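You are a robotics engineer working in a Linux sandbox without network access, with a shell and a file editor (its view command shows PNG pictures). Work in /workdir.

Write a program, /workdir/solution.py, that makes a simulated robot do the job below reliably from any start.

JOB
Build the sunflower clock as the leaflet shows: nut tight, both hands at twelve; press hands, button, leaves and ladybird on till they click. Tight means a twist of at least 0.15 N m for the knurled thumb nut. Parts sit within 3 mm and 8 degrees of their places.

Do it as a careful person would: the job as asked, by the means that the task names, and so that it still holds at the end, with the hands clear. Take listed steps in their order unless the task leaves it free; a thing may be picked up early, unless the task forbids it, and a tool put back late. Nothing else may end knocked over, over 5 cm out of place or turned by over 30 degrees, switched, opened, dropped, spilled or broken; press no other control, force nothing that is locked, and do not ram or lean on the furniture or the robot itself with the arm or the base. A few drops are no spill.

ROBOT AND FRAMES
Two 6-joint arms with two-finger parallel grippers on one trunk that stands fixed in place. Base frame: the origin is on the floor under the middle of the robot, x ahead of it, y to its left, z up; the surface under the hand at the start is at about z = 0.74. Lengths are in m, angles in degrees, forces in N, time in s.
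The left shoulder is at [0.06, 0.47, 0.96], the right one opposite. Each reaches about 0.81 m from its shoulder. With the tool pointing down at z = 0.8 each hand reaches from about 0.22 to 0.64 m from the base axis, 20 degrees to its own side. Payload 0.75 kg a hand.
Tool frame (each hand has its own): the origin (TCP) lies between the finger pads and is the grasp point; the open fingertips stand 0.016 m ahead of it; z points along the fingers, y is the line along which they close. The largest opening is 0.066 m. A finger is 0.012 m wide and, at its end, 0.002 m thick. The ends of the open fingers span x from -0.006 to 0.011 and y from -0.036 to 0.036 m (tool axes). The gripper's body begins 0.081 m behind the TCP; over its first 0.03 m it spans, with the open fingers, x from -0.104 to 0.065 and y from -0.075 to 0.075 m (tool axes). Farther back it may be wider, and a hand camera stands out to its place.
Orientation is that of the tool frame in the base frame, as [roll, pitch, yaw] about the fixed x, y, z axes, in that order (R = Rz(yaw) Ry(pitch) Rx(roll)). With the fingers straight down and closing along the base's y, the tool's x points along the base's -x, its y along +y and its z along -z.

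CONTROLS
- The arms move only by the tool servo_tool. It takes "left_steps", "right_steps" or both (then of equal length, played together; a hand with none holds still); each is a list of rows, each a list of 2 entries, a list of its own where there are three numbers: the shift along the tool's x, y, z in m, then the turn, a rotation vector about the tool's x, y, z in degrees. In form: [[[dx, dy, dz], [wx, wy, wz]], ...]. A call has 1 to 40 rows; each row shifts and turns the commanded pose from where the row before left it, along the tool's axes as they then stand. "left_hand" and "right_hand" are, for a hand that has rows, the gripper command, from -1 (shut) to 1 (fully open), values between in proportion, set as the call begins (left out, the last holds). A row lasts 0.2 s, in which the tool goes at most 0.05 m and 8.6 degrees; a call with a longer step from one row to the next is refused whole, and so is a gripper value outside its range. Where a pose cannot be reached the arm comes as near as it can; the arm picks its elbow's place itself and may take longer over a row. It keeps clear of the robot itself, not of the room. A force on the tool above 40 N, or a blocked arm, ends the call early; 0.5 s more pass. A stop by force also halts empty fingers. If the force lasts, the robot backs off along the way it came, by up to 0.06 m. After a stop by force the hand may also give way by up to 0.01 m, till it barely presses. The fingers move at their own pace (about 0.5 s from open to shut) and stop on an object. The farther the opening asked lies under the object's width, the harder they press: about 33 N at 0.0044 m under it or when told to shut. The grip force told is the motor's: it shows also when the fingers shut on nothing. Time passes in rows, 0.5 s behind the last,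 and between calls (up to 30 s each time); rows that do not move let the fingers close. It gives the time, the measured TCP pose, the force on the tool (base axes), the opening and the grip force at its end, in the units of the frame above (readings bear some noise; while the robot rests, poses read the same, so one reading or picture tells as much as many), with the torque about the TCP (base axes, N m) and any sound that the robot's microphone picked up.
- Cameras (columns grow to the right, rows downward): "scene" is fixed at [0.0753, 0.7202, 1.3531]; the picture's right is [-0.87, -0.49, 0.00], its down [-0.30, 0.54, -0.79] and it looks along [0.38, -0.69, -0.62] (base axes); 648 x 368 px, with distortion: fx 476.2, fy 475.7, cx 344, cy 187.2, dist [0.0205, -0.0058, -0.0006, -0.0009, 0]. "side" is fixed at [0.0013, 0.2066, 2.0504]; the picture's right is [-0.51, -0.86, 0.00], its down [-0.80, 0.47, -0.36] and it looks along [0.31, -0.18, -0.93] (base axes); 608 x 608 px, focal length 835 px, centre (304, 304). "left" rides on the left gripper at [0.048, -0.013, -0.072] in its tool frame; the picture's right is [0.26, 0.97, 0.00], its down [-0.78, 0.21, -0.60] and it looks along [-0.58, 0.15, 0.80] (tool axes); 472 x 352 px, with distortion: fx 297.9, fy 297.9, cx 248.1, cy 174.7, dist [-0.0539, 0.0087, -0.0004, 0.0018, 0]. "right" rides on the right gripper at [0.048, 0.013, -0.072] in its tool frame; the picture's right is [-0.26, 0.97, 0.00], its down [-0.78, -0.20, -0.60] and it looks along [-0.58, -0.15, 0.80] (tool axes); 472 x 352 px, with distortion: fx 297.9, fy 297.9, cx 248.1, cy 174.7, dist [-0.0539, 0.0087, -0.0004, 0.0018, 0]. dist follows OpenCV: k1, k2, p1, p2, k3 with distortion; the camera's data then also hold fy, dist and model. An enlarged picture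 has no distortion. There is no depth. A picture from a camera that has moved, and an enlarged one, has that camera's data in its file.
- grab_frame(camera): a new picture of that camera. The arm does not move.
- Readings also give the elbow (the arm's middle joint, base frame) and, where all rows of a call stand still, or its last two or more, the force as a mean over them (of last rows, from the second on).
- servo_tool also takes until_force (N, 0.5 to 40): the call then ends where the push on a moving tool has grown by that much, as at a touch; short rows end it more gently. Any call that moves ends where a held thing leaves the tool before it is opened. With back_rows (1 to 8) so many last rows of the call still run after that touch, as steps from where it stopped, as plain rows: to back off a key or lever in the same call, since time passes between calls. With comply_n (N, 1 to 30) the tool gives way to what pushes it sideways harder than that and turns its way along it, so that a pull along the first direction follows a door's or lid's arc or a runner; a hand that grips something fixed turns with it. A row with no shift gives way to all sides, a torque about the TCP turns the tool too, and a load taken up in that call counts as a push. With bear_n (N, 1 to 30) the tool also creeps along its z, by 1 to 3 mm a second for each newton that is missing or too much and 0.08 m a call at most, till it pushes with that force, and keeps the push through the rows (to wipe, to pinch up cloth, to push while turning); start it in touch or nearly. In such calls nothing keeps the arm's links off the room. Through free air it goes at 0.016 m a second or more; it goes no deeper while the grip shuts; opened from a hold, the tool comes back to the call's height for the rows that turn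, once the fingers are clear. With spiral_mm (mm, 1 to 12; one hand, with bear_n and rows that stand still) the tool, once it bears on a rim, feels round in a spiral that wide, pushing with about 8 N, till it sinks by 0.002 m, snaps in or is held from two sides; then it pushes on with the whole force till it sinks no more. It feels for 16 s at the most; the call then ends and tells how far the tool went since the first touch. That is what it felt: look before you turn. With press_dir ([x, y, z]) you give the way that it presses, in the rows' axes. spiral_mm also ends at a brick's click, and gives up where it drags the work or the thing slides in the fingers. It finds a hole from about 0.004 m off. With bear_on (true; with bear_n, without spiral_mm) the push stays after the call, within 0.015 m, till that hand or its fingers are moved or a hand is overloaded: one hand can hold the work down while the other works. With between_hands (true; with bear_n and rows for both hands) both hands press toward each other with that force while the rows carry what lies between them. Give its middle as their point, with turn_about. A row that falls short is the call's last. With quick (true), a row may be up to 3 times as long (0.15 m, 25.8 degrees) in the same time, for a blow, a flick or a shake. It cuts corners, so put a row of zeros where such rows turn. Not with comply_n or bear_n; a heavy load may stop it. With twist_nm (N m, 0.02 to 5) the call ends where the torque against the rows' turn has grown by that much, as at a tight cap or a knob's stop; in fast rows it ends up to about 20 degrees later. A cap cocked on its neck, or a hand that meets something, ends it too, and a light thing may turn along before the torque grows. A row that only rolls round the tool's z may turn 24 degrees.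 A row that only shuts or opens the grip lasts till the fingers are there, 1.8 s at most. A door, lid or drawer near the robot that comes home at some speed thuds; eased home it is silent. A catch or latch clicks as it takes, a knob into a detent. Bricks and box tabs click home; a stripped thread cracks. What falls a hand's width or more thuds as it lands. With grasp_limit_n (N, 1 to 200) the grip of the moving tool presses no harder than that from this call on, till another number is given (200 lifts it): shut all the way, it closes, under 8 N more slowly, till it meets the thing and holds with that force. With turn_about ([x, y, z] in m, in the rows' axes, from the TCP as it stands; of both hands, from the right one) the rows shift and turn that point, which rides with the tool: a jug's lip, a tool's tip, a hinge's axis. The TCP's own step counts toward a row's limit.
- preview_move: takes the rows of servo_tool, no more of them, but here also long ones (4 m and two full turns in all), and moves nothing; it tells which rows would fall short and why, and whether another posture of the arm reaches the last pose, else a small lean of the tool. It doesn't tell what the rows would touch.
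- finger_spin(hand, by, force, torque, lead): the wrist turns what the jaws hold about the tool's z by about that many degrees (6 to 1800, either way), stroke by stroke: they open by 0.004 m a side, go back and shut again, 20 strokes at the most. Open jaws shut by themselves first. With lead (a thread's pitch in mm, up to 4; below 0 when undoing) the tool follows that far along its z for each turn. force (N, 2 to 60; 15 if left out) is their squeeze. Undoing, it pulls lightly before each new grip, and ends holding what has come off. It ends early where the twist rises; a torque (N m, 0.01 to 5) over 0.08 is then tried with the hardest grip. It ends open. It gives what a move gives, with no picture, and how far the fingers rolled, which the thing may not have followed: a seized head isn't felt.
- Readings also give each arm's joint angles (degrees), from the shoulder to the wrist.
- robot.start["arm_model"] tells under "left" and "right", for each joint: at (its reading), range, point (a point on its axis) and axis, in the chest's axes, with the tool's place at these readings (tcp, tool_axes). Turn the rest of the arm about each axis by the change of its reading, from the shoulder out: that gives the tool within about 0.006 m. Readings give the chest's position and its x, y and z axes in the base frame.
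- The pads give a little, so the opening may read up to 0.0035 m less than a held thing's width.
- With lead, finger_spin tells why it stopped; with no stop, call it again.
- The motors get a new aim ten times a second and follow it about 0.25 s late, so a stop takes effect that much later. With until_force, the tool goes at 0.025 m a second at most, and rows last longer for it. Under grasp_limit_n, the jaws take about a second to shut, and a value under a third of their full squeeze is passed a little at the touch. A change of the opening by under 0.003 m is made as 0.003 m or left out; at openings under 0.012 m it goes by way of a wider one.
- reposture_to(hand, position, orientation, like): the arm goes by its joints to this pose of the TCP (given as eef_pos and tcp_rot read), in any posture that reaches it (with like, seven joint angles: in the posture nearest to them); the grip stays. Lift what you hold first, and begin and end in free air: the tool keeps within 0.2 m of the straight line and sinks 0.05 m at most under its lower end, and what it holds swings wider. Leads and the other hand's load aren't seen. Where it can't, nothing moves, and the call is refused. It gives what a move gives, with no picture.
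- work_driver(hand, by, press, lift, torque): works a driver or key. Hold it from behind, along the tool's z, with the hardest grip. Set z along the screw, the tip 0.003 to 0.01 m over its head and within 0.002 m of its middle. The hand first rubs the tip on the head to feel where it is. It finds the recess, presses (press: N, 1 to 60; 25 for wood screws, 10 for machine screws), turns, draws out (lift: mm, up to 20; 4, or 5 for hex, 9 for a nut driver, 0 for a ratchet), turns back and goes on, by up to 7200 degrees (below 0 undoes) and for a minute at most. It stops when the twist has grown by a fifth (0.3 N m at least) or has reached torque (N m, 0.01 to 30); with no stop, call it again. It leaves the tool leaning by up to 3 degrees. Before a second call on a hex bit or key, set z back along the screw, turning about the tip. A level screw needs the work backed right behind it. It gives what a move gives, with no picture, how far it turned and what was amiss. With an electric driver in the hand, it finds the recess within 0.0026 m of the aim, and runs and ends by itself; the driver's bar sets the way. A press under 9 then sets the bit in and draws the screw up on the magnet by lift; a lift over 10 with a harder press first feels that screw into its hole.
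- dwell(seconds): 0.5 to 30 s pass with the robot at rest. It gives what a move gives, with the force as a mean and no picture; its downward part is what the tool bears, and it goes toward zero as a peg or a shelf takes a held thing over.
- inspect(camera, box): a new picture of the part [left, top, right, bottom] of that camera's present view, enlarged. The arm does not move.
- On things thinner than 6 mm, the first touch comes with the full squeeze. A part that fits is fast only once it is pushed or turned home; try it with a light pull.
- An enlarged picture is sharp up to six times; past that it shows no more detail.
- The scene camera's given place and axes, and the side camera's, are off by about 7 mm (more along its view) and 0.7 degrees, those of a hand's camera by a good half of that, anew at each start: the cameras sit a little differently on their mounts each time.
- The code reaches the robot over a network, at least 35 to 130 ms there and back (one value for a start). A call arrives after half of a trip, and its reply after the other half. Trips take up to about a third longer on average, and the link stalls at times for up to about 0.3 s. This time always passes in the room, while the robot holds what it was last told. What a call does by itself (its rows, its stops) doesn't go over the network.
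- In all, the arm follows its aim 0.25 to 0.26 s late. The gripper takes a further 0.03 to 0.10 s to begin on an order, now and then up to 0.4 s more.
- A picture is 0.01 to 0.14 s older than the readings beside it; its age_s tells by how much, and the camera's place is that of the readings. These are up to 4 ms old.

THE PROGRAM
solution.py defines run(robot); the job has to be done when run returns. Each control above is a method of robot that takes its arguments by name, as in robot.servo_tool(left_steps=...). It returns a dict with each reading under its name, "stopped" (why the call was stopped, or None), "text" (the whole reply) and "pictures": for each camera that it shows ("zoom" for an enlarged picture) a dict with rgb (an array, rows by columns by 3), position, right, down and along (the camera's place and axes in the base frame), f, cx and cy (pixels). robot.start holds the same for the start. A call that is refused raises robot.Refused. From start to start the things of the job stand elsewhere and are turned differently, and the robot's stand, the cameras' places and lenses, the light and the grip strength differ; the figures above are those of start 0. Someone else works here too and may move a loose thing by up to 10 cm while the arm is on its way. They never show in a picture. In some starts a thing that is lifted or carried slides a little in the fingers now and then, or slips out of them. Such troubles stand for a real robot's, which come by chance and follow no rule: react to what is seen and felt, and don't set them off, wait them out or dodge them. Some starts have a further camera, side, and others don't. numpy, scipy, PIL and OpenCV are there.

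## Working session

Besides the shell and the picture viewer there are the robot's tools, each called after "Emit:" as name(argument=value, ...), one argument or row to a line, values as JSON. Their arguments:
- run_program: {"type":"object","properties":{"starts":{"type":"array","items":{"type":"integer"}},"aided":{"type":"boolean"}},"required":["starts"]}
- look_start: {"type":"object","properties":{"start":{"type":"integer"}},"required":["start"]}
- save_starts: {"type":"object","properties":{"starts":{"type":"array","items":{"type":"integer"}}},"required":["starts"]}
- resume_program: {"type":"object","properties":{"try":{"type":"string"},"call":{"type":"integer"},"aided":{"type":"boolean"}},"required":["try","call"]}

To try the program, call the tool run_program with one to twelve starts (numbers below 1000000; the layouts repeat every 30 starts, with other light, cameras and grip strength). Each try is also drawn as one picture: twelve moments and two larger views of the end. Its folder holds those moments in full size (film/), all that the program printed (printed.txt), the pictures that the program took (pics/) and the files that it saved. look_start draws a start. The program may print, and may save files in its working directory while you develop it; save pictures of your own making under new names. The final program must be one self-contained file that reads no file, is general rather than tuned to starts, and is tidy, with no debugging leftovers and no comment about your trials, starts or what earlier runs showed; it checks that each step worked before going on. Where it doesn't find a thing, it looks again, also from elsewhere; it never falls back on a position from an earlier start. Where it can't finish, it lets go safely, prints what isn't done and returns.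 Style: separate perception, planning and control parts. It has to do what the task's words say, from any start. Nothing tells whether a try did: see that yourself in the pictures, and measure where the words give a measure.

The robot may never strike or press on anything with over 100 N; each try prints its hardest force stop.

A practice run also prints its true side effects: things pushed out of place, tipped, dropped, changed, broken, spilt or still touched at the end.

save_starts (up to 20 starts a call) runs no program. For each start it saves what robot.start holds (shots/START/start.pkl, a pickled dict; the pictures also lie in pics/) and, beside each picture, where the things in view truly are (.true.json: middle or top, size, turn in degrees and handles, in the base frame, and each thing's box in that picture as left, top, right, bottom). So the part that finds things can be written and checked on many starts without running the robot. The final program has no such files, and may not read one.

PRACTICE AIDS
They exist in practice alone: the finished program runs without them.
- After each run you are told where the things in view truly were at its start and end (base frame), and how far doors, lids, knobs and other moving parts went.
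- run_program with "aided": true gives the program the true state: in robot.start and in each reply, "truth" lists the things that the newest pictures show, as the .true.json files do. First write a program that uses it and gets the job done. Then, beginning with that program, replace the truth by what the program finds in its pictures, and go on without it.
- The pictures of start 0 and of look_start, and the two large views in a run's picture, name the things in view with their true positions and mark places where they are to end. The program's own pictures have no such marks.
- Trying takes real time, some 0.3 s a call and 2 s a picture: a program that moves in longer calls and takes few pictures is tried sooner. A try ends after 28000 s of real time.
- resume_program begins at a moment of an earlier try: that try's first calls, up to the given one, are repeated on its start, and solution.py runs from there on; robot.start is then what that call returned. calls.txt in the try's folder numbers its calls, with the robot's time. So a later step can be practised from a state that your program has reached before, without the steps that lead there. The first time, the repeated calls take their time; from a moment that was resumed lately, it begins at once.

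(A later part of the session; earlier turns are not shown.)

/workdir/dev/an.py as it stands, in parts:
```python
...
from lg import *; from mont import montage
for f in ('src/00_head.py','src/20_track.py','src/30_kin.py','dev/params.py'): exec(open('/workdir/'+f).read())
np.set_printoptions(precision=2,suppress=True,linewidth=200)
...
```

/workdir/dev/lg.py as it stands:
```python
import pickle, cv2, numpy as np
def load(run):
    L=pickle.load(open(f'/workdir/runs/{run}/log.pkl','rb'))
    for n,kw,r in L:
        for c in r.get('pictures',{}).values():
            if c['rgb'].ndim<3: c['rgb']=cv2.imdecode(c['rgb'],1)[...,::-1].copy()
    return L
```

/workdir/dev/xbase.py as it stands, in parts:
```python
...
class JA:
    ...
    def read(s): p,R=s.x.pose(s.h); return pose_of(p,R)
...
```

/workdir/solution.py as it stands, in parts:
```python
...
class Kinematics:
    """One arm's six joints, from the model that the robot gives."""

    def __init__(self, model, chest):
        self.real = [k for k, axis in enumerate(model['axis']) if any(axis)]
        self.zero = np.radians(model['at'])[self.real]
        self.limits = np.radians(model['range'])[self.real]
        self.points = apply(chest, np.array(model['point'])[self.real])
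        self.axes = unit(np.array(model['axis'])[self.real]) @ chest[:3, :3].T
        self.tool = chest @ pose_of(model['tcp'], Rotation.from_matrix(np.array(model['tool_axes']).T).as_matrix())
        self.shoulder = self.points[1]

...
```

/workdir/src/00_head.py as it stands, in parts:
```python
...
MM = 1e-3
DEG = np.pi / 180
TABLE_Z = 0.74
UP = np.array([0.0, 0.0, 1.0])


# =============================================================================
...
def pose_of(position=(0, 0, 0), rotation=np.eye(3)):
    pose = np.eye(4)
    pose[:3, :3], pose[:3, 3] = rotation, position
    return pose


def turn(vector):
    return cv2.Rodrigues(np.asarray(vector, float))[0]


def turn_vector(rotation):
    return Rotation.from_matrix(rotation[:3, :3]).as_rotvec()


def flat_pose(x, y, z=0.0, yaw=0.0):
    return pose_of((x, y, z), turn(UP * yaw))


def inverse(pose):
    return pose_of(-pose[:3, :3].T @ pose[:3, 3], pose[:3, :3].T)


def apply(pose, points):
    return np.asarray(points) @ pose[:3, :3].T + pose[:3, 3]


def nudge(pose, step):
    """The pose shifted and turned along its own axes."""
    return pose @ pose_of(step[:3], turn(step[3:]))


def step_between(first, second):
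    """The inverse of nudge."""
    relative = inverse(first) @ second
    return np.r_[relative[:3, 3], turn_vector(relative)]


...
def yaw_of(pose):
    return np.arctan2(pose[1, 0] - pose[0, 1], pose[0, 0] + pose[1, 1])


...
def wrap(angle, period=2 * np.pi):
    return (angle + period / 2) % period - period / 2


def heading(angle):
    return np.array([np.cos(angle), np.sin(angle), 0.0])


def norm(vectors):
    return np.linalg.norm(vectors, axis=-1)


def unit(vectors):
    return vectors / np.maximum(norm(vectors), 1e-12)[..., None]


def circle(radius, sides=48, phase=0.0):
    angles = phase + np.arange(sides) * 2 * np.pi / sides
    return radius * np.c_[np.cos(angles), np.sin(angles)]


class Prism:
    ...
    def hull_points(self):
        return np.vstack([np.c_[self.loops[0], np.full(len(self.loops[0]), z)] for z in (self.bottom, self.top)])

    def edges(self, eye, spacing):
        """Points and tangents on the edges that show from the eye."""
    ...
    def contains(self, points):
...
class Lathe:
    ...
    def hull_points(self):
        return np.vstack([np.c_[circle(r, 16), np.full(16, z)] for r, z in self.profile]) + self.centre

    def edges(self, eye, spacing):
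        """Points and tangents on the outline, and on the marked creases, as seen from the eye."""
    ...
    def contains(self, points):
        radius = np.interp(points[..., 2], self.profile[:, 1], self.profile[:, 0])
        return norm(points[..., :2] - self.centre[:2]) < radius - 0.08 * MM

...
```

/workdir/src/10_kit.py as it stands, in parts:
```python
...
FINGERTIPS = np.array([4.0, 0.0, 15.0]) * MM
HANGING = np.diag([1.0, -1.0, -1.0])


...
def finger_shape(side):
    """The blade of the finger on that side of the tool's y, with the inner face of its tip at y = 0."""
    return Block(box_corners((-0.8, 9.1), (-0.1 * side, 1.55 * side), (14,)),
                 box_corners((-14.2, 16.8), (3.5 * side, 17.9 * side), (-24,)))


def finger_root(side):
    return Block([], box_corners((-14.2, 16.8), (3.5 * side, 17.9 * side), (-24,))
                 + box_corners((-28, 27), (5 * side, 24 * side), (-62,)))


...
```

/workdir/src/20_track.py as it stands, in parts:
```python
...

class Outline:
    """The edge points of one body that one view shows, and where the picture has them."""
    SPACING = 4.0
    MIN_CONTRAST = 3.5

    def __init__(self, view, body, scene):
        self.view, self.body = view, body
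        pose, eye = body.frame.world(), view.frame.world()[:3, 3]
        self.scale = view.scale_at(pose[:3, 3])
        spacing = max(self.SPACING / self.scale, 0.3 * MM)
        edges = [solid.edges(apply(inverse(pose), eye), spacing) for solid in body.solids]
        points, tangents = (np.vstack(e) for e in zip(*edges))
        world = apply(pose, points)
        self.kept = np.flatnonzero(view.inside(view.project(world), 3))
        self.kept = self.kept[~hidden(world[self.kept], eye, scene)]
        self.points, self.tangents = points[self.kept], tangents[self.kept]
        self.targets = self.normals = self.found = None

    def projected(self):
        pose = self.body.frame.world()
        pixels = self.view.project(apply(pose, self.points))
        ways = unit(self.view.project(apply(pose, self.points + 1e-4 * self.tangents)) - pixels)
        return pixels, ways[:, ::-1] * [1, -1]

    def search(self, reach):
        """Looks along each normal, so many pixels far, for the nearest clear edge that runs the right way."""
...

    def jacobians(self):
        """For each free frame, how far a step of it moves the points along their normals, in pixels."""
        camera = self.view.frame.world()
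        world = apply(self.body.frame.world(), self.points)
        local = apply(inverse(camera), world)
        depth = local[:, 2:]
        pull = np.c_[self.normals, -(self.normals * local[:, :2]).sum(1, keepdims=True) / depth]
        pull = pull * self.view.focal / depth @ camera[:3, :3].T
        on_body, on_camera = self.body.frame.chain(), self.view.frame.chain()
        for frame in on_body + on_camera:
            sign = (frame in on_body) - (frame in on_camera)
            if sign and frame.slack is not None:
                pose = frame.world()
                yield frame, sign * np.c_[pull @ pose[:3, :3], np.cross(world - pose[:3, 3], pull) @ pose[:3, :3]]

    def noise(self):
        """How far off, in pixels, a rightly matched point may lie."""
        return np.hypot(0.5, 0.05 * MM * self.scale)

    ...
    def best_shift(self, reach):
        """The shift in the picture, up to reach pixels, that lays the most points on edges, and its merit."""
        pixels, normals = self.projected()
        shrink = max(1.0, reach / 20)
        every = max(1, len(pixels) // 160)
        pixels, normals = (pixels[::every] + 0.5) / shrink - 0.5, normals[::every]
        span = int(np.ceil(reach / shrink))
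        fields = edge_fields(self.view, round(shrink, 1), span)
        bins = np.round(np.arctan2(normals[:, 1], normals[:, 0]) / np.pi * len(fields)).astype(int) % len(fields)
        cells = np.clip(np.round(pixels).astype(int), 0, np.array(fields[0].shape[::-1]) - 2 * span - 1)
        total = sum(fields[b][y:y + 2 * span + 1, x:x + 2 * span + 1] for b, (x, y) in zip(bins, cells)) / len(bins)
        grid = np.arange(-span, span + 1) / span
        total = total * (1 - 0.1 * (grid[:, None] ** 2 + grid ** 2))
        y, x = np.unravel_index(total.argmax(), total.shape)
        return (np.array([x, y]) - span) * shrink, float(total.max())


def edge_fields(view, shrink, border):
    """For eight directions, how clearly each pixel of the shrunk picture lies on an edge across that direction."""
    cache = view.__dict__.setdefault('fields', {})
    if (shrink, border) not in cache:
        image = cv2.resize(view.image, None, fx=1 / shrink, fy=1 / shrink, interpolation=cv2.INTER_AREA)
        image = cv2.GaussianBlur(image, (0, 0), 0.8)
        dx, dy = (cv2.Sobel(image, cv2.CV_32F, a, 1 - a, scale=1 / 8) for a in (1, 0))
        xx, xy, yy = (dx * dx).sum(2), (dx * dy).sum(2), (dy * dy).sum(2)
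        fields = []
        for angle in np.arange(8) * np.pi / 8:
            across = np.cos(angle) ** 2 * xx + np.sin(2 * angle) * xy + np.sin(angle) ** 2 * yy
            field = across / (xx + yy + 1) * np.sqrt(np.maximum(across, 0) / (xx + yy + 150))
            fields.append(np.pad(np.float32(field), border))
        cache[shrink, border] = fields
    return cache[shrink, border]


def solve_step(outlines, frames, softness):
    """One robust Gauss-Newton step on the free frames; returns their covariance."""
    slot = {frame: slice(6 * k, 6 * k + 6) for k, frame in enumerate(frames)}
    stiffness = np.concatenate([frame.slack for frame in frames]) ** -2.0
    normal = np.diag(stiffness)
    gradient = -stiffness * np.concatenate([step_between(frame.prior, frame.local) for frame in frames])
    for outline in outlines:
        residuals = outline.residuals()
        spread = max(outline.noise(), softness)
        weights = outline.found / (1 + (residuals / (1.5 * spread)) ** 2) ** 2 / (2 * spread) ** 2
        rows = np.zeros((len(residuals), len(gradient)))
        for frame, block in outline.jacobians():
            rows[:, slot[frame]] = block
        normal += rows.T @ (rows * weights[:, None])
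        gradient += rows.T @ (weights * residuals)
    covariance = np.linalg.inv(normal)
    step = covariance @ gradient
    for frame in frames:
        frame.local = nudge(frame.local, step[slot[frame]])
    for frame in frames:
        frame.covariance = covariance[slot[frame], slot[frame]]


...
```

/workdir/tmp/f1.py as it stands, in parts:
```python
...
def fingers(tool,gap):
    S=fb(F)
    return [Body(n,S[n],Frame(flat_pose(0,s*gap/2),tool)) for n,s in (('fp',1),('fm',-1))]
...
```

```bash
cd /workdir && cat > src/30_kin.py <<'E'


# =============================================================================
# Planning: the arm's kinematics
# =============================================================================

class Kinematics:
    """One arm's six joints, from the model that the robot gives."""
    WEIGHTS = np.repeat([1.0, 0.15], 3)

    def __init__(self, model, chest):
        real = [k for k, axis in enumerate(model['axis']) if any(axis)]
        self.zero = np.radians(model['at'])[real]
        self.limits = np.radians(model['range'])[real].T
        self.points = apply(chest, np.array(model['point'])[real])
        self.axes = unit(np.array(model['axis'])[real]) @ chest[:3, :3].T
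        self.tool = chest @ pose_of(model['tcp'], nearest_rotation(np.array(model['tool_axes']).T))
        self.shoulder, elbow, wrist = self.points[[1, 2, 4]]
        links = np.array([elbow - self.shoulder, wrist - elbow, self.tool[:3, 3] - wrist])
        self.lengths = norm(links)
        self.bearing = bearing_of(wrist - self.shoulder)
        self.slopes = np.arctan2(links[:, 2], links @ heading(self.bearing))

    def forward(self, joints):
        """The tool's pose and its Jacobian in base axes."""
        pose, points, axes = np.eye(4), [], []
        for point, axis, angle in zip(self.points, self.axes, joints - self.zero):
            points.append(apply(pose, point))
            axes.append(pose[:3, :3] @ axis)
            rotation = turn(axis * angle)
            pose = pose @ pose_of(point - rotation @ point, rotation)
        pose, axes = pose @ self.tool, np.array(axes)
        return pose, np.vstack([np.cross(axes, pose[:3, 3] - points).T, axes.T])

    def pose(self, joints):
        return self.forward(joints)[0]

    def correction(self, joints, target, damping=1e-4):
        """A step of the joints toward the target that stays small where the wrist is stretched, and the error."""
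        pose, jacobian = self.forward(joints)
        error = self.WEIGHTS * np.r_[target[:3, 3] - pose[:3, 3], turn_vector(target[:3, :3] @ pose[:3, :3].T)]
        jacobian = self.WEIGHTS[:, None] * jacobian
        return np.linalg.solve(jacobian.T @ jacobian + damping * np.eye(6), jacobian.T @ error), norm(error)

    def solve(self, target, joints):
        """The joints near the given ones that come closest to the target, and how far they miss it."""
        for _ in range(15):
            step, miss = self.correction(joints, target)
            if miss < 0.02 * MM:
                break
            joints = np.clip(joints + step * min(1, 0.5 / max(np.abs(step).max(), 1e-9)), *self.limits)
        return joints, miss

    def rough_posture(self, target):
        """The joints, with the elbow up and the forearm unrolled, that put the wrist where the target needs it."""
        away = target[:3, 3] - self.lengths[2] * target[:3, 2] - self.shoulder
        bearing, rise = bearing_of(away), np.arctan2(away[2], np.hypot(*away[:2]))
        bend = np.arccos(min(norm(away) / self.lengths[:2].sum(), 1))
        slopes = [rise + bend, rise - bend, np.arctan2(target[2, 2], target[:3, 2] @ heading(bearing))]
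        joints = self.zero.copy()
        joints[0] += np.sign(self.axes[0, 2]) * wrap(bearing - self.bearing)
        joints[[1, 2, 4]] -= np.diff(np.r_[0, slopes - self.slopes])
        roll = yaw_of(target @ HANGING) - yaw_of(self.tool @ HANGING) - bearing + self.bearing
        joints[3], joints[5] = 0, wrap(joints[5] + np.sign(self.axes[5, 2]) * roll)
        return joints

    def posture(self, target):
        """The joints that reach the target, or None."""
        joints, miss = self.solve(target, np.clip(self.rough_posture(target), *self.limits))
        return joints if miss < 2 * MM and abs(joints[3]) < 70 * DEG else None

    def leeway(self, joints):
        """How far the joints stay from their limits and the elbow from straight, as an angle at the shoulder."""
        spare = np.minimum(joints - self.limits[0], self.limits[1] - joints) * [1, 1, 1, 1, 1, 0.5]
        bend = joints[2] - self.zero[2] + self.slopes[0] - self.slopes[1]
        return min(spare.min(), 0.5 * (bend - 15 * DEG))
E
python3 - <<'E'
s=open('/workdir/src/00_head.py').read()
s=s.replace('''def flat_pose(''','''def nearest_rotation(matrix):
    left, _, right = np.linalg.svd(matrix)
    return left @ right


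def flat_pose(''').replace('''def norm(''','''def bearing_of(vector):
    return np.arctan2(vector[1], vector[0])


def norm(''').replace("UP = np.array([0.0, 0.0, 1.0])\n","UP = np.array([0.0, 0.0, 1.0])\nHANGING = np.diag([1.0, -1.0, -1.0, 1.0])\n")
open('/workdir/src/00_head.py','w').write(s)
s=open('/workdir/src/10_kit.py').read()
s=s.replace("HANGING = np.diag([1.0, -1.0, -1.0])\n","")
open('/workdir/src/10_kit.py','w').write(s)
E
cat > tmp/k1.py <<'E'
import pickle,time
for f in ('00_head','10_kit','30_kin'): exec(open(f'src/{f}.py').read())
st=pickle.load(open('shots/5/start.pkl','rb')); np.set_printoptions(precision=1,suppress=True)
for h,s in (('left',1),('right',-1)):
    k=Kinematics(st['arm_model'][h],pose_of(st['chest position']))
    for (x,y,z,b,t) in [(0.33,0,0.76,130,0),(0.33,0,0.9,0,0),(0.38,0,0.755,90,0),(0.38,0,0.88,90,0),(0.3,0.4,0.76,30,0),(0.59,0,0.75,139,45),(0.48,0.1,0.755,139,40),(0.4,0.2,0.755,139,40),(0.48,0.1,0.755,110,25),(0.25,0.15,0.89,120,45)]:
        T=pose_of((x,s*y,z),turn(UP*b*s*DEG)@turn([0,t*DEG,0]))@HANGING; t0=time.time(); q=k.posture(T); print(None if q is None else np.degrees(q),np.degrees(k.rough_posture(T)),round(k.leeway(k.rough_posture(T))/DEG,1),round(time.time()-t0,4))
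E
python3 tmp/k1.py
```

```text
[60.1 52.6 64.2  0.  63.2 10.1] [60.1 52.3 64.3  0.  63.4 10.1] 17.7 0.0011
[  60.1   42.    56.3   -0.    81.7 -119.9] [  60.1   41.8   56.2    0.    82.  -119.9] 15.0 0.0006
[ 55.7  59.3  51.6  -0.   69.1 -34.3] [ 55.7  59.1  51.6   0.   69.3 -34.3] 10.9 0.0006
[ 55.7  50.6  44.1  -0.   85.3 -34.3] [ 55.7  50.5  44.1   0.   85.5 -34.3] 8.9 0.0006
[  16.2   14.4  142.5   -0.1   23.  -133.7] [  16.3   13.2  142.5    0.    24.3 -133.8] 20.6 0.0008
[41.7 66.5 50.  -1.5 18.5  1.9] [41.7 66.3 50.1  0.  18.7  0.7] 3.7 0.0008
[41.4 42.  99.6  5.7 -1.6 -5.4] [41.5 41.5 99.6  0.  -1.   0.5] 28.5 0.0031
[ 37.4  30.2 129.6  -6.9 -19.8   3.6] [ 37.4  29.2 129.6   0.  -18.8  -3.7] 40.8 0.0009
[ 36.6  45.6  83.9  26.1  31.9 -53.5] [ 36.6  45.2  83.9   0.   29.6 -33.4] 24.8 0.001
[ 58.9  -3.6 144.2  -8.2  -5.6   7.3] [ 58.9  -4.9 144.2   0.   -4.3  -1.2] 33.8 0.0029
[60.1 52.6 64.3  0.  63.2 10.1] [60.1 52.3 64.3  0.  63.4 10.1] 17.7 0.0006
[  60.1   42.    56.3   -0.    81.7 -119.9] [  60.1   41.8   56.2    0.    82.  -119.9] 15.0 0.0006
[ 55.8  59.3  51.6  -0.   69.1 -34.3] [ 55.7  59.1  51.6   0.   69.3 -34.3] 10.9 0.0005
[ 55.8  50.6  44.1  -0.   85.3 -34.3] [ 55.7  50.4  44.1   0.   85.4 -34.3] 8.9 0.0006
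[  16.3   14.4  142.5   -0.1   23.1 -133.7] [  16.3   13.2  142.5    0.    24.3 -133.8] 20.6 0.0008
[41.7 66.4 50.1 -1.5 18.5  1.9] [41.7 66.2 50.1  0.  18.6  0.7] 3.8 0.0008
[41.4 42.  99.6  5.6 -1.6 -5.4] [41.5 41.5 99.6  0.  -1.1  0.4] 28.5 0.0031
[ 37.4  30.1 129.6  -6.9 -19.8   3.7] [ 37.4  29.2 129.6   0.  -18.8  -3.7] 40.8 0.0009
[ 36.6  45.6  83.9  26.1  31.9 -53.5] [ 36.6  45.2  83.9   0.   29.6 -33.4] 24.8 0.0009
[ 58.9  -3.6 144.2  -8.2  -5.6   7.3] [ 58.9  -4.9 144.2   0.   -4.3  -1.2] 33.8 0.0029
```

```bash
cd /workdir && cp src/20_track.py dev/track_old.py && sed -i "s#'src/20_track.py'#'dev/track_old.py'#" dev/an.py && python3 - <<'E'
s=open('/workdir/src/20_track.py').read()
outline=s[s.index('class Outline:'):s.index('def solve_step')]
outline=outline.replace('def __init__(self, view, body, scene):','def __init__(self, view, body, hiders):').replace('eye, scene)]','eye, hiders)]')
outline=outline.replace('def jacobians(self):','def jacobians(self, free):').replace('if sign and frame.slack is not None:','if sign and frame in free:')
outline=outline.replace("""    def noise(self):""","""    def noise(self):""")
a=outline.index('def edge_fields'); fields=outline[a:]; outline=outline[:a]
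outline=outline.replace("fields = edge_fields(self.view, round(shrink, 1), span)","fields = self.view.edge_fields(shrink, span)").replace("shrink = max(1.0, reach / 20)","shrink = max(1.0, round(reach / 20, 1))")
new='''

# =============================================================================
# Perception: fitting shapes to the edges in pictures
# =============================================================================

class Frame:
    """A pose relative to a parent frame."""

    def __init__(self, local, parent=None):
        self.local, self.parent = local, parent

    def world(self):
        return self.local if self.parent is None else self.parent.world() @ self.local

    def chain(self):
        return [self] + (self.parent.chain() if self.parent else [])

    def attach(self, parent):
        """Makes the frame ride on another one, or on none, from where it is."""
        self.local = self.world() if parent is None else inverse(parent.world()) @ self.world()
        self.parent = parent


class Body:
    """Solids that ride on a frame."""

    def __init__(self, solids, frame):
        self.solids, self.frame = solids, frame
        self.hull = np.vstack([solid.hull_points() for solid in solids])
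        self.middle = (self.hull.min(0) + self.hull.max(0)) / 2
        self.radius = norm(self.hull - self.middle).max()

    def world_hull(self):
        return apply(self.frame.world(), self.hull)

    def hides(self, points, eye):
        """Which of the world points the body hides from the eye."""
        to_body = inverse(self.frame.world())
        points, eye = apply(to_body, points), apply(to_body, eye)
        near = np.flatnonzero(norm(np.cross(unit(points - eye), self.middle - eye)) < self.radius)
        result = np.zeros(len(points), bool)
        if len(near):
            result[near] = np.any([solid.hides(points[near], eye) for solid in self.solids], axis=0)
        return result


def hidden(points, eye, bodies):
    return np.any([body.hides(points, eye) for body in bodies], axis=0)


class View:
    """An enlarged picture, which has no distortion, and the frame of the camera that took it."""

    def __init__(self, picture, frame):
        self.rgb = np.asarray(picture['rgb'])
        self.image = cv2.GaussianBlur(self.rgb.astype(np.float32), (0, 0), 0.7)
        self.focal = float(picture['f'])
        self.centre = np.array([picture['cx'], picture['cy']], float) - 0.5
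        self.size = np.array(self.rgb.shape[1::-1])
        self.frame = frame
        self.fields = {}

    def eye(self):
        return self.frame.world()[:3, 3]

    def project(self, points):
        local = apply(inverse(self.frame.world()), points)
        return self.centre + self.focal * local[..., :2] / np.maximum(local[..., 2:], 1e-3)

    def inside(self, pixels, margin=0):
        return ((pixels >= margin) & (pixels <= self.size - 1 - margin)).all(-1)

    def scale_at(self, point):
        """Pixels per metre."""
        return self.focal / max(norm(point - self.eye()), 0.03)

    def sample(self, pixels):
        pixels = np.ascontiguousarray(pixels, np.float32)
        return cv2.remap(self.image, pixels[..., 0], pixels[..., 1], cv2.INTER_LINEAR, borderMode=cv2.BORDER_REPLICATE)

    def edge_fields(self, shrink, border):
        """For eight directions, how clearly each pixel of the shrunk picture lies on an edge across that direction."""
        if (shrink, border) not in self.fields:
            image = cv2.resize(self.image, None, fx=1 / shrink, fy=1 / shrink, interpolation=cv2.INTER_AREA)
            image = cv2.GaussianBlur(image, (0, 0), 0.8)
            dx, dy = (cv2.Sobel(image, cv2.CV_32F, a, 1 - a, scale=1 / 8) for a in (1, 0))
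            xx, xy, yy = (dx * dx).sum(2), (dx * dy).sum(2), (dy * dy).sum(2)
            fields = []
            for angle in np.arange(8) * np.pi / 8:
                across = np.cos(angle) ** 2 * xx + np.sin(2 * angle) * xy + np.sin(angle) ** 2 * yy
                field = across / (xx + yy + 1) * np.sqrt(np.maximum(across, 0) / (xx + yy + 150))
                fields.append(np.pad(np.float32(field), border))
            self.fields[shrink, border] = fields
        return self.fields[shrink, border]


'''+outline+'''class Fit:
    """Moves free frames until the edges of the tracked bodies lie on those in the views.

    Each free frame has a slack: how far off it may be, in mm and degrees along its own axes.
    """

    def __init__(self, views, tracked, hiders, slack):
        self.views, self.tracked, self.hiders = views, tracked, hiders
        self.priors = {frame: frame.local for frame in slack}
        self.slots = {frame: slice(6 * k, 6 * k + 6) for k, frame in enumerate(slack)}
        self.stiffness = np.concatenate([np.repeat([MM, DEG], 3) * slack[frame] for frame in slack]) ** -2.0
        self.outlines = []

    def catch(self, view, body, reach):
        """Brings a body within a pixel or two of where the view shows it, from up to that length off."""
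        outline = Outline(view, body, self.hiders)
        if len(outline.points) >= 6:
            shift = outline.best_shift(reach * outline.scale)
            pixels, outline.normals = outline.projected()
            outline.targets, outline.found = pixels + shift, np.ones(len(pixels), bool)
            for _ in range(3):
                self.step([outline], max(norm(shift) / 3, 2.0))
        return self

    def refine(self, reaches=(10, 6, 3, 2)):
        """Searches for the edges, so many pixels far in each round, and closes in on them."""
        for reach in reaches:
            outlines = [Outline(view, body, self.hiders) for view in self.views for body in self.tracked]
            self.outlines = [outline for outline in outlines if len(outline.points) >= 6]
            for outline in self.outlines:
                outline.search(max(reach, 3 * outline.noise()))
            for softness in (reach / 2, reach / 3, reach / 4):
                self.step(self.outlines, softness)
        return self

    def step(self, outlines, softness):
        """One robust Gauss-Newton step."""
        normal = np.diag(self.stiffness)
        gradient = -self.stiffness * np.concatenate([step_between(p, frame.local) for frame, p in self.priors.items()])
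        for outline in outlines:
            residuals = outline.residuals()
            spread = max(outline.noise(), softness)
            weights = outline.found / (1 + (residuals / (1.5 * spread)) ** 2) ** 2 / (2 * spread) ** 2
            rows = np.zeros((len(residuals), len(gradient)))
            for frame, block in outline.jacobians(self.slots):
                rows[:, self.slots[frame]] = block
            normal += rows.T @ (rows * weights[:, None])
            gradient += rows.T @ (weights * residuals)
        step = np.linalg.solve(normal, gradient)
        for frame, slot in self.slots.items():
            frame.local = nudge(frame.local, step[slot])

    def matches(self, body=None, view=None):
        return np.concatenate([np.zeros(0, bool)] + [outline.matches() for outline in self.outlines
                                                     if body in (None, outline.body) and view in (None, outline.view)])

    def agreement(self, body=None, view=None):
        """The share of the visible edge points that the pictures bear out; 0 where too few are visible."""
        matches = self.matches(body, view)
        return matches.sum() / max(len(matches), 20)

    def undo(self, frames=None):
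        for frame in frames or self.priors:
            frame.local = self.priors[frame]
'''
new=new.replace('''and its merit."""''','''."""''').replace("lays the most points on edges, .","lays the most points on edges.").replace("return (np.array([x, y]) - span) * shrink, float(total.max())","return (np.array([x, y]) - span) * shrink")
new=new.replace("pose, eye = body.frame.world(), view.frame.world()[:3, 3]\n        self.scale = view.scale_at(pose[:3, 3])","pose, eye = body.frame.world(), view.eye()\n        self.scale = view.scale_at(apply(pose, body.middle))")
open('/workdir/src/20_track.py','w').write(new)
E
sed -n '/^class Outline/,/^class Fit/p' src/20_track.py | head -30
cat > src/40_arm.py <<'E'


# =============================================================================
# Control: one arm with its hand and camera
# =============================================================================

def camera_pose(picture):
    return pose_of(picture['position'], nearest_rotation(np.c_[picture['right'], picture['down'], picture['along']]))


class Arm:
    """Moves one hand to true poses.

    The readings are off from the truth, and the joints stay behind their command. The first error is learned from
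    the fits that move the frame `tool`, the second from the moves themselves, for each joint and direction.
    """
    PLAY = np.radians([0.2, 0.6, 0.5, 0.2, 0.3, 0.2])
    ROW_SHIFT, ROW_TURN, ROWS = 0.04, 7.5 * DEG, 40

    def __init__(self, robot, side):
        start = robot.start
        self.robot, self.side = robot, side
        chest = pose_of(start['chest position'], nearest_rotation(np.array(start['chest axes']).T))
        self.kinematics = Kinematics(start['arm_model'][side], chest)
        self.lens = start['pictures'][side]
        self.joints = self.kinematics.zero
        self.offsets, self.remainder = np.zeros(6), np.eye(4)
        self.tool = Frame(self.kinematics.tool)
        self.told_camera = inverse(self.read_pose(start)) @ camera_pose(self.lens)
        self.camera = Frame(self.told_camera, self.tool)
        self.fingers = {s: Body([finger_shape(s), finger_root(s)], Frame(np.eye(4), self.tool)) for s in (-1, 1)}
        self.palm = Body([PALM], self.tool)
        self.note(start)
        self.command = self.joints
        self.ways = np.ones(6, int)
        self.leads = np.array([-self.PLAY, self.PLAY])

    # -- readings ---------------------------------------------------------------------------------------------------

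    def read_pose(self, reply):
        angles = reply[f'{self.side}_tcp_rot']
        return pose_of(reply[f'{self.side}_eef_pos'], Rotation.from_euler('xyz', angles, degrees=True).as_matrix())

    def note(self, reply):
        self.reply = reply
        self.gap = reply[f'{self.side}_finger_gap']
        for side, finger in self.fingers.items():
            finger.frame.local = flat_pose(0, side * self.gap / 2)
        self.note_pose(self.read_pose(reply), np.radians(reply[f'{self.side}_joint angles'])[self.kinematics.real])

    def note_pose(self, read_pose, near):
        self.learn()
        self.joints = self.kinematics.solve(read_pose, near)[0]
        self.tool.local = self.true_pose(self.joints)

    def learn(self):
        """Takes what the fits have changed in the tool's pose into the joints' offsets."""
        step, _ = self.kinematics.correction(self.joints + self.offsets, self.tool.local, damping=2e-3)
        self.offsets = self.offsets + step
        self.remainder = inverse(self.kinematics.pose(self.joints + self.offsets)) @ self.tool.local

    def true_pose(self, joints):
        return self.kinematics.pose(joints + self.offsets) @ self.remainder

    def joints_for(self, pose, near):
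        self.learn()
        return self.kinematics.solve(pose @ inverse(self.remainder), near + self.offsets)[0] - self.offsets

    @property
    def pose(self):
        return self.tool.local

    def picture(self, points=None):
        """A picture that is enlarged to the given points."""
        full = np.array(self.lens['rgb'].shape[1::-1])
        corner, size = np.zeros(2), full
        if points is not None:
            local = apply(inverse(self.camera.world()), points)
            pixels = self.lens['f'] * local[:, :2] / np.maximum(local[:, 2:], 0.01) + [self.lens['cx'], self.lens['cy']]
            low, high = np.clip([pixels.min(0), pixels.max(0)], 0, full)
            size = full * np.clip(((high - low) / full).max(), 1 / 6, 1)
            corner = np.clip((low + high - size) / 2, 0, full - size)
        box = [int(round(value)) for value in (*corner, *(corner + size))]
        picture = self.robot.inspect(camera=self.side, box=box)['pictures']['zoom']
        self.note_pose(camera_pose(picture) @ inverse(self.told_camera), self.joints)
        return View(picture, self.camera)

    # -- moves ------------------------------------------------------------------------------------------------------

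    def rows(self, commands, pace=1.0):
        """The rows that take the command through these joint angles."""
        rows, pose = [], self.kinematics.pose(self.command)
        for command in commands:
            step = step_between(pose, self.kinematics.pose(command))
            count = max(norm(step[:3]) / self.ROW_SHIFT, norm(step[3:]) / self.ROW_TURN,
                        np.abs(command - self.command).max() / self.ROW_TURN) / pace
            for joints in np.linspace(self.command, command, int(count) + 2)[1:]:
                step = step_between(pose, self.kinematics.pose(joints))
                rows.append([step[:3].tolist(), np.degrees(step[3:]).tolist()])
                pose = nudge(pose, step)
            self.command = command
        return rows

    def play(self, rows, **options):
        """Plays the rows; returns whether they all ran."""
        for first in range(0, len(rows), self.ROWS):
            self.note(self.robot.servo_tool(**{f'{self.side}_steps': rows[first:first + self.ROWS]}, **options))
            if self.reply['stopped']:
                self.command = self.joints
                return False
        return True

    def follow(self, path, pace=1.0, free=True, **options):
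        """Goes through these joint angles. In free air, what the joints fall short by is made up for next time."""
        commands, before, start = [], self.joints, self.joints
        for joints in path:
            self.ways = np.where(np.abs(joints - before) > 0.06 * DEG, joints > before, self.ways)
            commands.append(joints + self.leads[self.ways, range(6)])
            before = joints
        ran = self.play(self.rows(commands, pace), **options)
        if ran and free:
            short = np.clip(path[-1] - self.joints, -2 * DEG, 2 * DEG)
            self.leads[self.ways, range(6)] += 0.7 * short
            self.leads[1 - self.ways, range(6)] += 0.7 * short * np.clip(np.abs(path[-1] - start) / (10 * DEG), 0.2, 1)
        return ran

    def line(self, pose):
        """The joint angles along the straight way to the pose."""
        path, step = [self.joints], step_between(self.pose, pose)
        for share in np.linspace(0, 1, int(norm(step[:3]) / 0.03) + 2)[1:]:
            path.append(self.joints_for(nudge(self.pose, step * share), path[-1]))
        return path[1:]

    def glide(self, pose, pace=1.0, free=True, **options):
        return self.follow(self.line(pose), pace, free, **options)

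    def set_gap(self, gap, **options):
        hand = float(np.clip(2 * gap / FULL_OPENING - 1, -1, 1))
        self.play([[[0, 0, 0], [0, 0, 0]]] * 2, **{f'{self.side}_hand': hand}, **options)
E
sed -i 's/        real = \[k for k/        real = self.real = [k for k/' src/30_kin.py
```

```text
class Outline:
    """The edge points of one body that one view shows, and where the picture has them."""
    SPACING = 4.0
    MIN_CONTRAST = 3.5

    def __init__(self, view, body, hiders):
        self.view, self.body = view, body
        pose, eye = body.frame.world(), view.eye()
        self.scale = view.scale_at(apply(pose, body.middle))
        spacing = max(self.SPACING / self.scale, 0.3 * MM)
        edges = [solid.edges(apply(inverse(pose), eye), spacing) for solid in body.solids]
        points, tangents = (np.vstack(e) for e in zip(*edges))
        world = apply(pose, points)
        self.kept = np.flatnonzero(view.inside(view.project(world), 3))
        self.kept = self.kept[~hidden(world[self.kept], eye, hiders)]
        self.points, self.tangents = points[self.kept], tangents[self.kept]
        self.targets = self.normals = self.found = None

    def projected(self):
        pose = self.body.frame.world()
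        pixels = self.view.project(apply(pose, self.points))
        ways = unit(self.view.project(apply(pose, self.points + 1e-4 * self.tangents)) - pixels)
        return pixels, ways[:, ::-1] * [1, -1]

    def search(self, reach):
        """Looks along each normal, so many pixels far, for the nearest clear edge that runs the right way."""
        pixels, self.normals = self.projected()
        offsets = np.arange(-np.ceil(reach) - 2, np.ceil(reach) + 2.1, 0.5)
        lines = pixels[:, None] + offsets[None, :, None] * self.normals[:, None]
        sideways = 1.2 * (self.normals[:, ::-1] * [1, -1])[:, None]
```

```bash
cd /workdir && cat > dev/nw.py <<'E'
import sys,json,pickle,glob; sys.path.insert(0,'/workdir/dev')
from lg import *; from mont import montage
for f in sorted(glob.glob('/workdir/src/*.py')): exec(compile(open(f).read(),f,'exec'))
exec(open('/workdir/dev/common.py').read())
np.set_printoptions(precision=2,suppress=True,linewidth=200)
def layout(s):
    T={}
    for f in glob.glob(f'/workdir/shots/{s%30}/pics/*.true.json'):
        d=json.load(open(f))
        for t in (d if isinstance(d,list) else d.get('things',d)): T[t['name']]=t
    return T
def undist(c):
    K=np.array([[c['f'],0,c['cx']-0.5],[0,c.get('fy',c['f']),c['cy']-0.5],[0,0,1]]); K2=K.copy(); K2[1,1]=c['f']
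    d=dict(c); d['rgb']=cv2.undistort(c['rgb'],K,np.array(c['dist']),None,K2); return d
class Fake:
    def __init__(s,n): s.start=pickle.load(open(f'/workdir/shots/{n}/start.pkl','rb'))
E
cat > dev/common.py <<'E'
KINDS={'clock stalk':STALK,'large petal ring':RING,'numbered petal ring':DIAL,'seed disc':DISC,'knurled thumb nut':NUT,'short hour hand':HOUR,'long minute hand':MINUTE,'centre button':BUTTON,'leaf pair':LEAVES,'foam ladybird':LADYBIRD}
OFF={STALK:57.3,HOUR:-16.0,MINUTE:-27.5}
U=np.repeat([MM,DEG],3)
def truth_pose(t):
    return flat_pose(*t['centre'][:2],t['foot_top_z'][0],t['yaw']*DEG)@flat_pose(0,OFF.get(KINDS[t['name']],0)*MM)
def draw(view,outlines,z=1,text=''):
    im=cv2.resize(view.rgb[...,::-1],None,fx=z,fy=z,interpolation=cv2.INTER_CUBIC)
    for o in outlines:
        if o.view is not view: continue
        px=o.projected()[0]; m=o.matches() if o.found is not None else np.zeros(len(px),bool)
        for p,k in zip(px,m): cv2.circle(im,tuple(np.int32(((p+0.5)*z-0.5)*8)),7,(0,255,0) if k else (255,0,255),-1,cv2.LINE_AA,3)
    if text: cv2.putText(im,text,(3,13),0,0.42,(0,0,0),3,cv2.LINE_AA); cv2.putText(im,text,(3,13),0,0.42,(255,255,255),1,cv2.LINE_AA)
    return im
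E
cat > tmp/c1.py <<'E'
exec(open('/workdir/dev/nw.py').read())
C={k.name:[] for k in KIT}; TB=[]; err=[]
for s in range(40):
    r=Fake(s); T=layout(s); B={KINDS[n]:Body(KINDS[n].solids,Frame(truth_pose(t))) for n,t in T.items() if n in KINDS}
    for h in ('left','right'):
        a=Arm(r,h); v=View(undist(a.lens),a.camera); hid=list(B.values())+list(a.fingers.values())
        f=Fit([v],list(a.fingers.values()),list(a.fingers.values()),{a.camera:[3,3,4,.4,.4,.4]}).refine((25,15,10,5,3))
        big=B[RING if h=='left' else DIAL]
        f=Fit([v],list(B.values()),hid,{a.tool:[4,4,4,3,3,3]}).catch(v,big,0.06).refine((12,8,5,3))
        if f.agreement()<0.6: print('skip',s,h,f.agreement()); continue
        err.append(step_between(f.priors[a.tool],a.tool.local)/U)
        g=np.stack(np.meshgrid(np.arange(0.25,0.55,0.005),np.arange(-0.15,0.3,0.005)),-1).reshape(-1,2); g=np.c_[g,np.full(len(g),0.74)]
        px=v.project(g); ok=v.inside(px,3)&~hidden(g,v.eye(),hid); tb=np.median(v.sample(px[ok][None])[0],0); TB.append(tb)
        for k,b in B.items():
            so=k.solids[0]; q=np.random.uniform(-1,1,(3000,3))*b.radius+b.middle; q[:,2]=so.top+1e-4 if isinstance(so,Prism) else 0.0135 if k is BUTTON else 0.016
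            ok=np.all([so.contains(q+[dx,dy,-2e-4 if isinstance(so,Prism) else -8e-3]) for dx,dy in ((2e-3,0),(-2e-3,0),(0,2e-3),(0,-2e-3))],0); q=apply(b.frame.world(),q[ok]); px=v.project(q); ok=v.inside(px,3)&~hidden(q,v.eye(),[x for x in hid if x is not b or k is STALK])
            if ok.sum()>20 and ok.mean()>0.7 and f.agreement(b)>0.4: C[k.name].append(np.median(v.sample(px[ok][None])[0],0)/tb)
TB=np.array(TB); print('table',TB.min(0),TB.mean(0),TB.max(0)); print('tool err sd',np.std(err,0),np.mean(err,0),np.abs(err).max(0))
for n,c in C.items():
    c=np.array(c); l=np.log(c+0.05); print(f'{n:22s}',len(c),'rel',np.median(c,0),'min',c.min(0),'max',c.max(0),'logRG',np.percentile(l[:,0]-l[:,1],[0,50,100]),'logBG',np.percentile(l[:,2]-l[:,1],[0,50,100]))
pickle.dump((C,TB),open('tmp/col.pkl','wb'))
E
time python3 tmp/c1.py
```

```text
skip 8 right 0.4986737400530504
skip 11 right 0.34408602150537637
skip 38 right 0.5113636363636364
table [121.29 103.45  81.3 ] [156.63 136.39 107.41] [192.83 170.87 135.74]
tool err sd [2.34 2.99 1.72 1.79 2.12 1.78] [-0.2   0.06  1.92 -0.44  0.12  0.36] [7.51 7.55 8.53 4.45 5.62 4.58]
stalk                  8 rel [0.39 0.86 0.68] min [0.37 0.79 0.64] max [0.42 0.89 0.7 ] logRG [-0.72 -0.71 -0.68] logBG [-0.23 -0.22 -0.21]
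large petal ring       33 rel [1.48 0.95 0.47] min [1.32 0.87 0.43] max [1.57 1.   0.61] logRG [0.3  0.44 0.47] logBG [-0.68 -0.65 -0.44]
numbered petal ring    37 rel [1.47 1.34 0.45] min [1.1  1.   0.31] max [1.61 1.47 0.55] logRG [0.01 0.09 0.1 ] logBG [-1.09 -1.05 -0.84]
seed disc              29 rel [0.69 0.55 0.47] min [0.61 0.49 0.42] max [0.77 0.62 0.52] logRG [0.2  0.2  0.22] logBG [-0.18 -0.16 -0.14]
thumb nut              31 rel [1.5  1.55 1.02] min [0.97 0.88 0.51] max [1.77 2.09 2.41] logRG [-0.18  0.    0.1 ] logBG [-0.5  -0.39  0.23]
hour hand              17 rel [1.22 0.4  0.49] min [1.02 0.3  0.36] max [1.3  0.44 0.54] logRG [1.01 1.04 1.12] logBG [0.16 0.17 0.19]
minute hand            22 rel [0.34 0.56 1.38] min [0.28 0.46 1.16] max [0.39 0.61 1.48] logRG [-0.5  -0.44 -0.41] logBG [0.82 0.85 0.89]
button                 11 rel [1.14 1.03 0.7 ] min [1.07 0.96 0.58] max [1.2  1.07 0.72] logRG [0.08 0.1  0.13] logBG [-0.51 -0.35 -0.31]
leaves                 12 rel [0.42 0.91 0.71] min [0.38 0.82 0.64] max [0.46 0.99 0.79] logRG [-0.74 -0.71 -0.69] logBG [-0.23 -0.22 -0.19]
ladybird               21 rel [1.06 0.39 0.45] min [0.98 0.31 0.37] max [1.15 0.42 0.49] logRG [0.86 0.95 1.05] logBG [0.13 0.16 0.18]
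real	0m13.677s
user	0m13.769s
sys	0m0.124s
```

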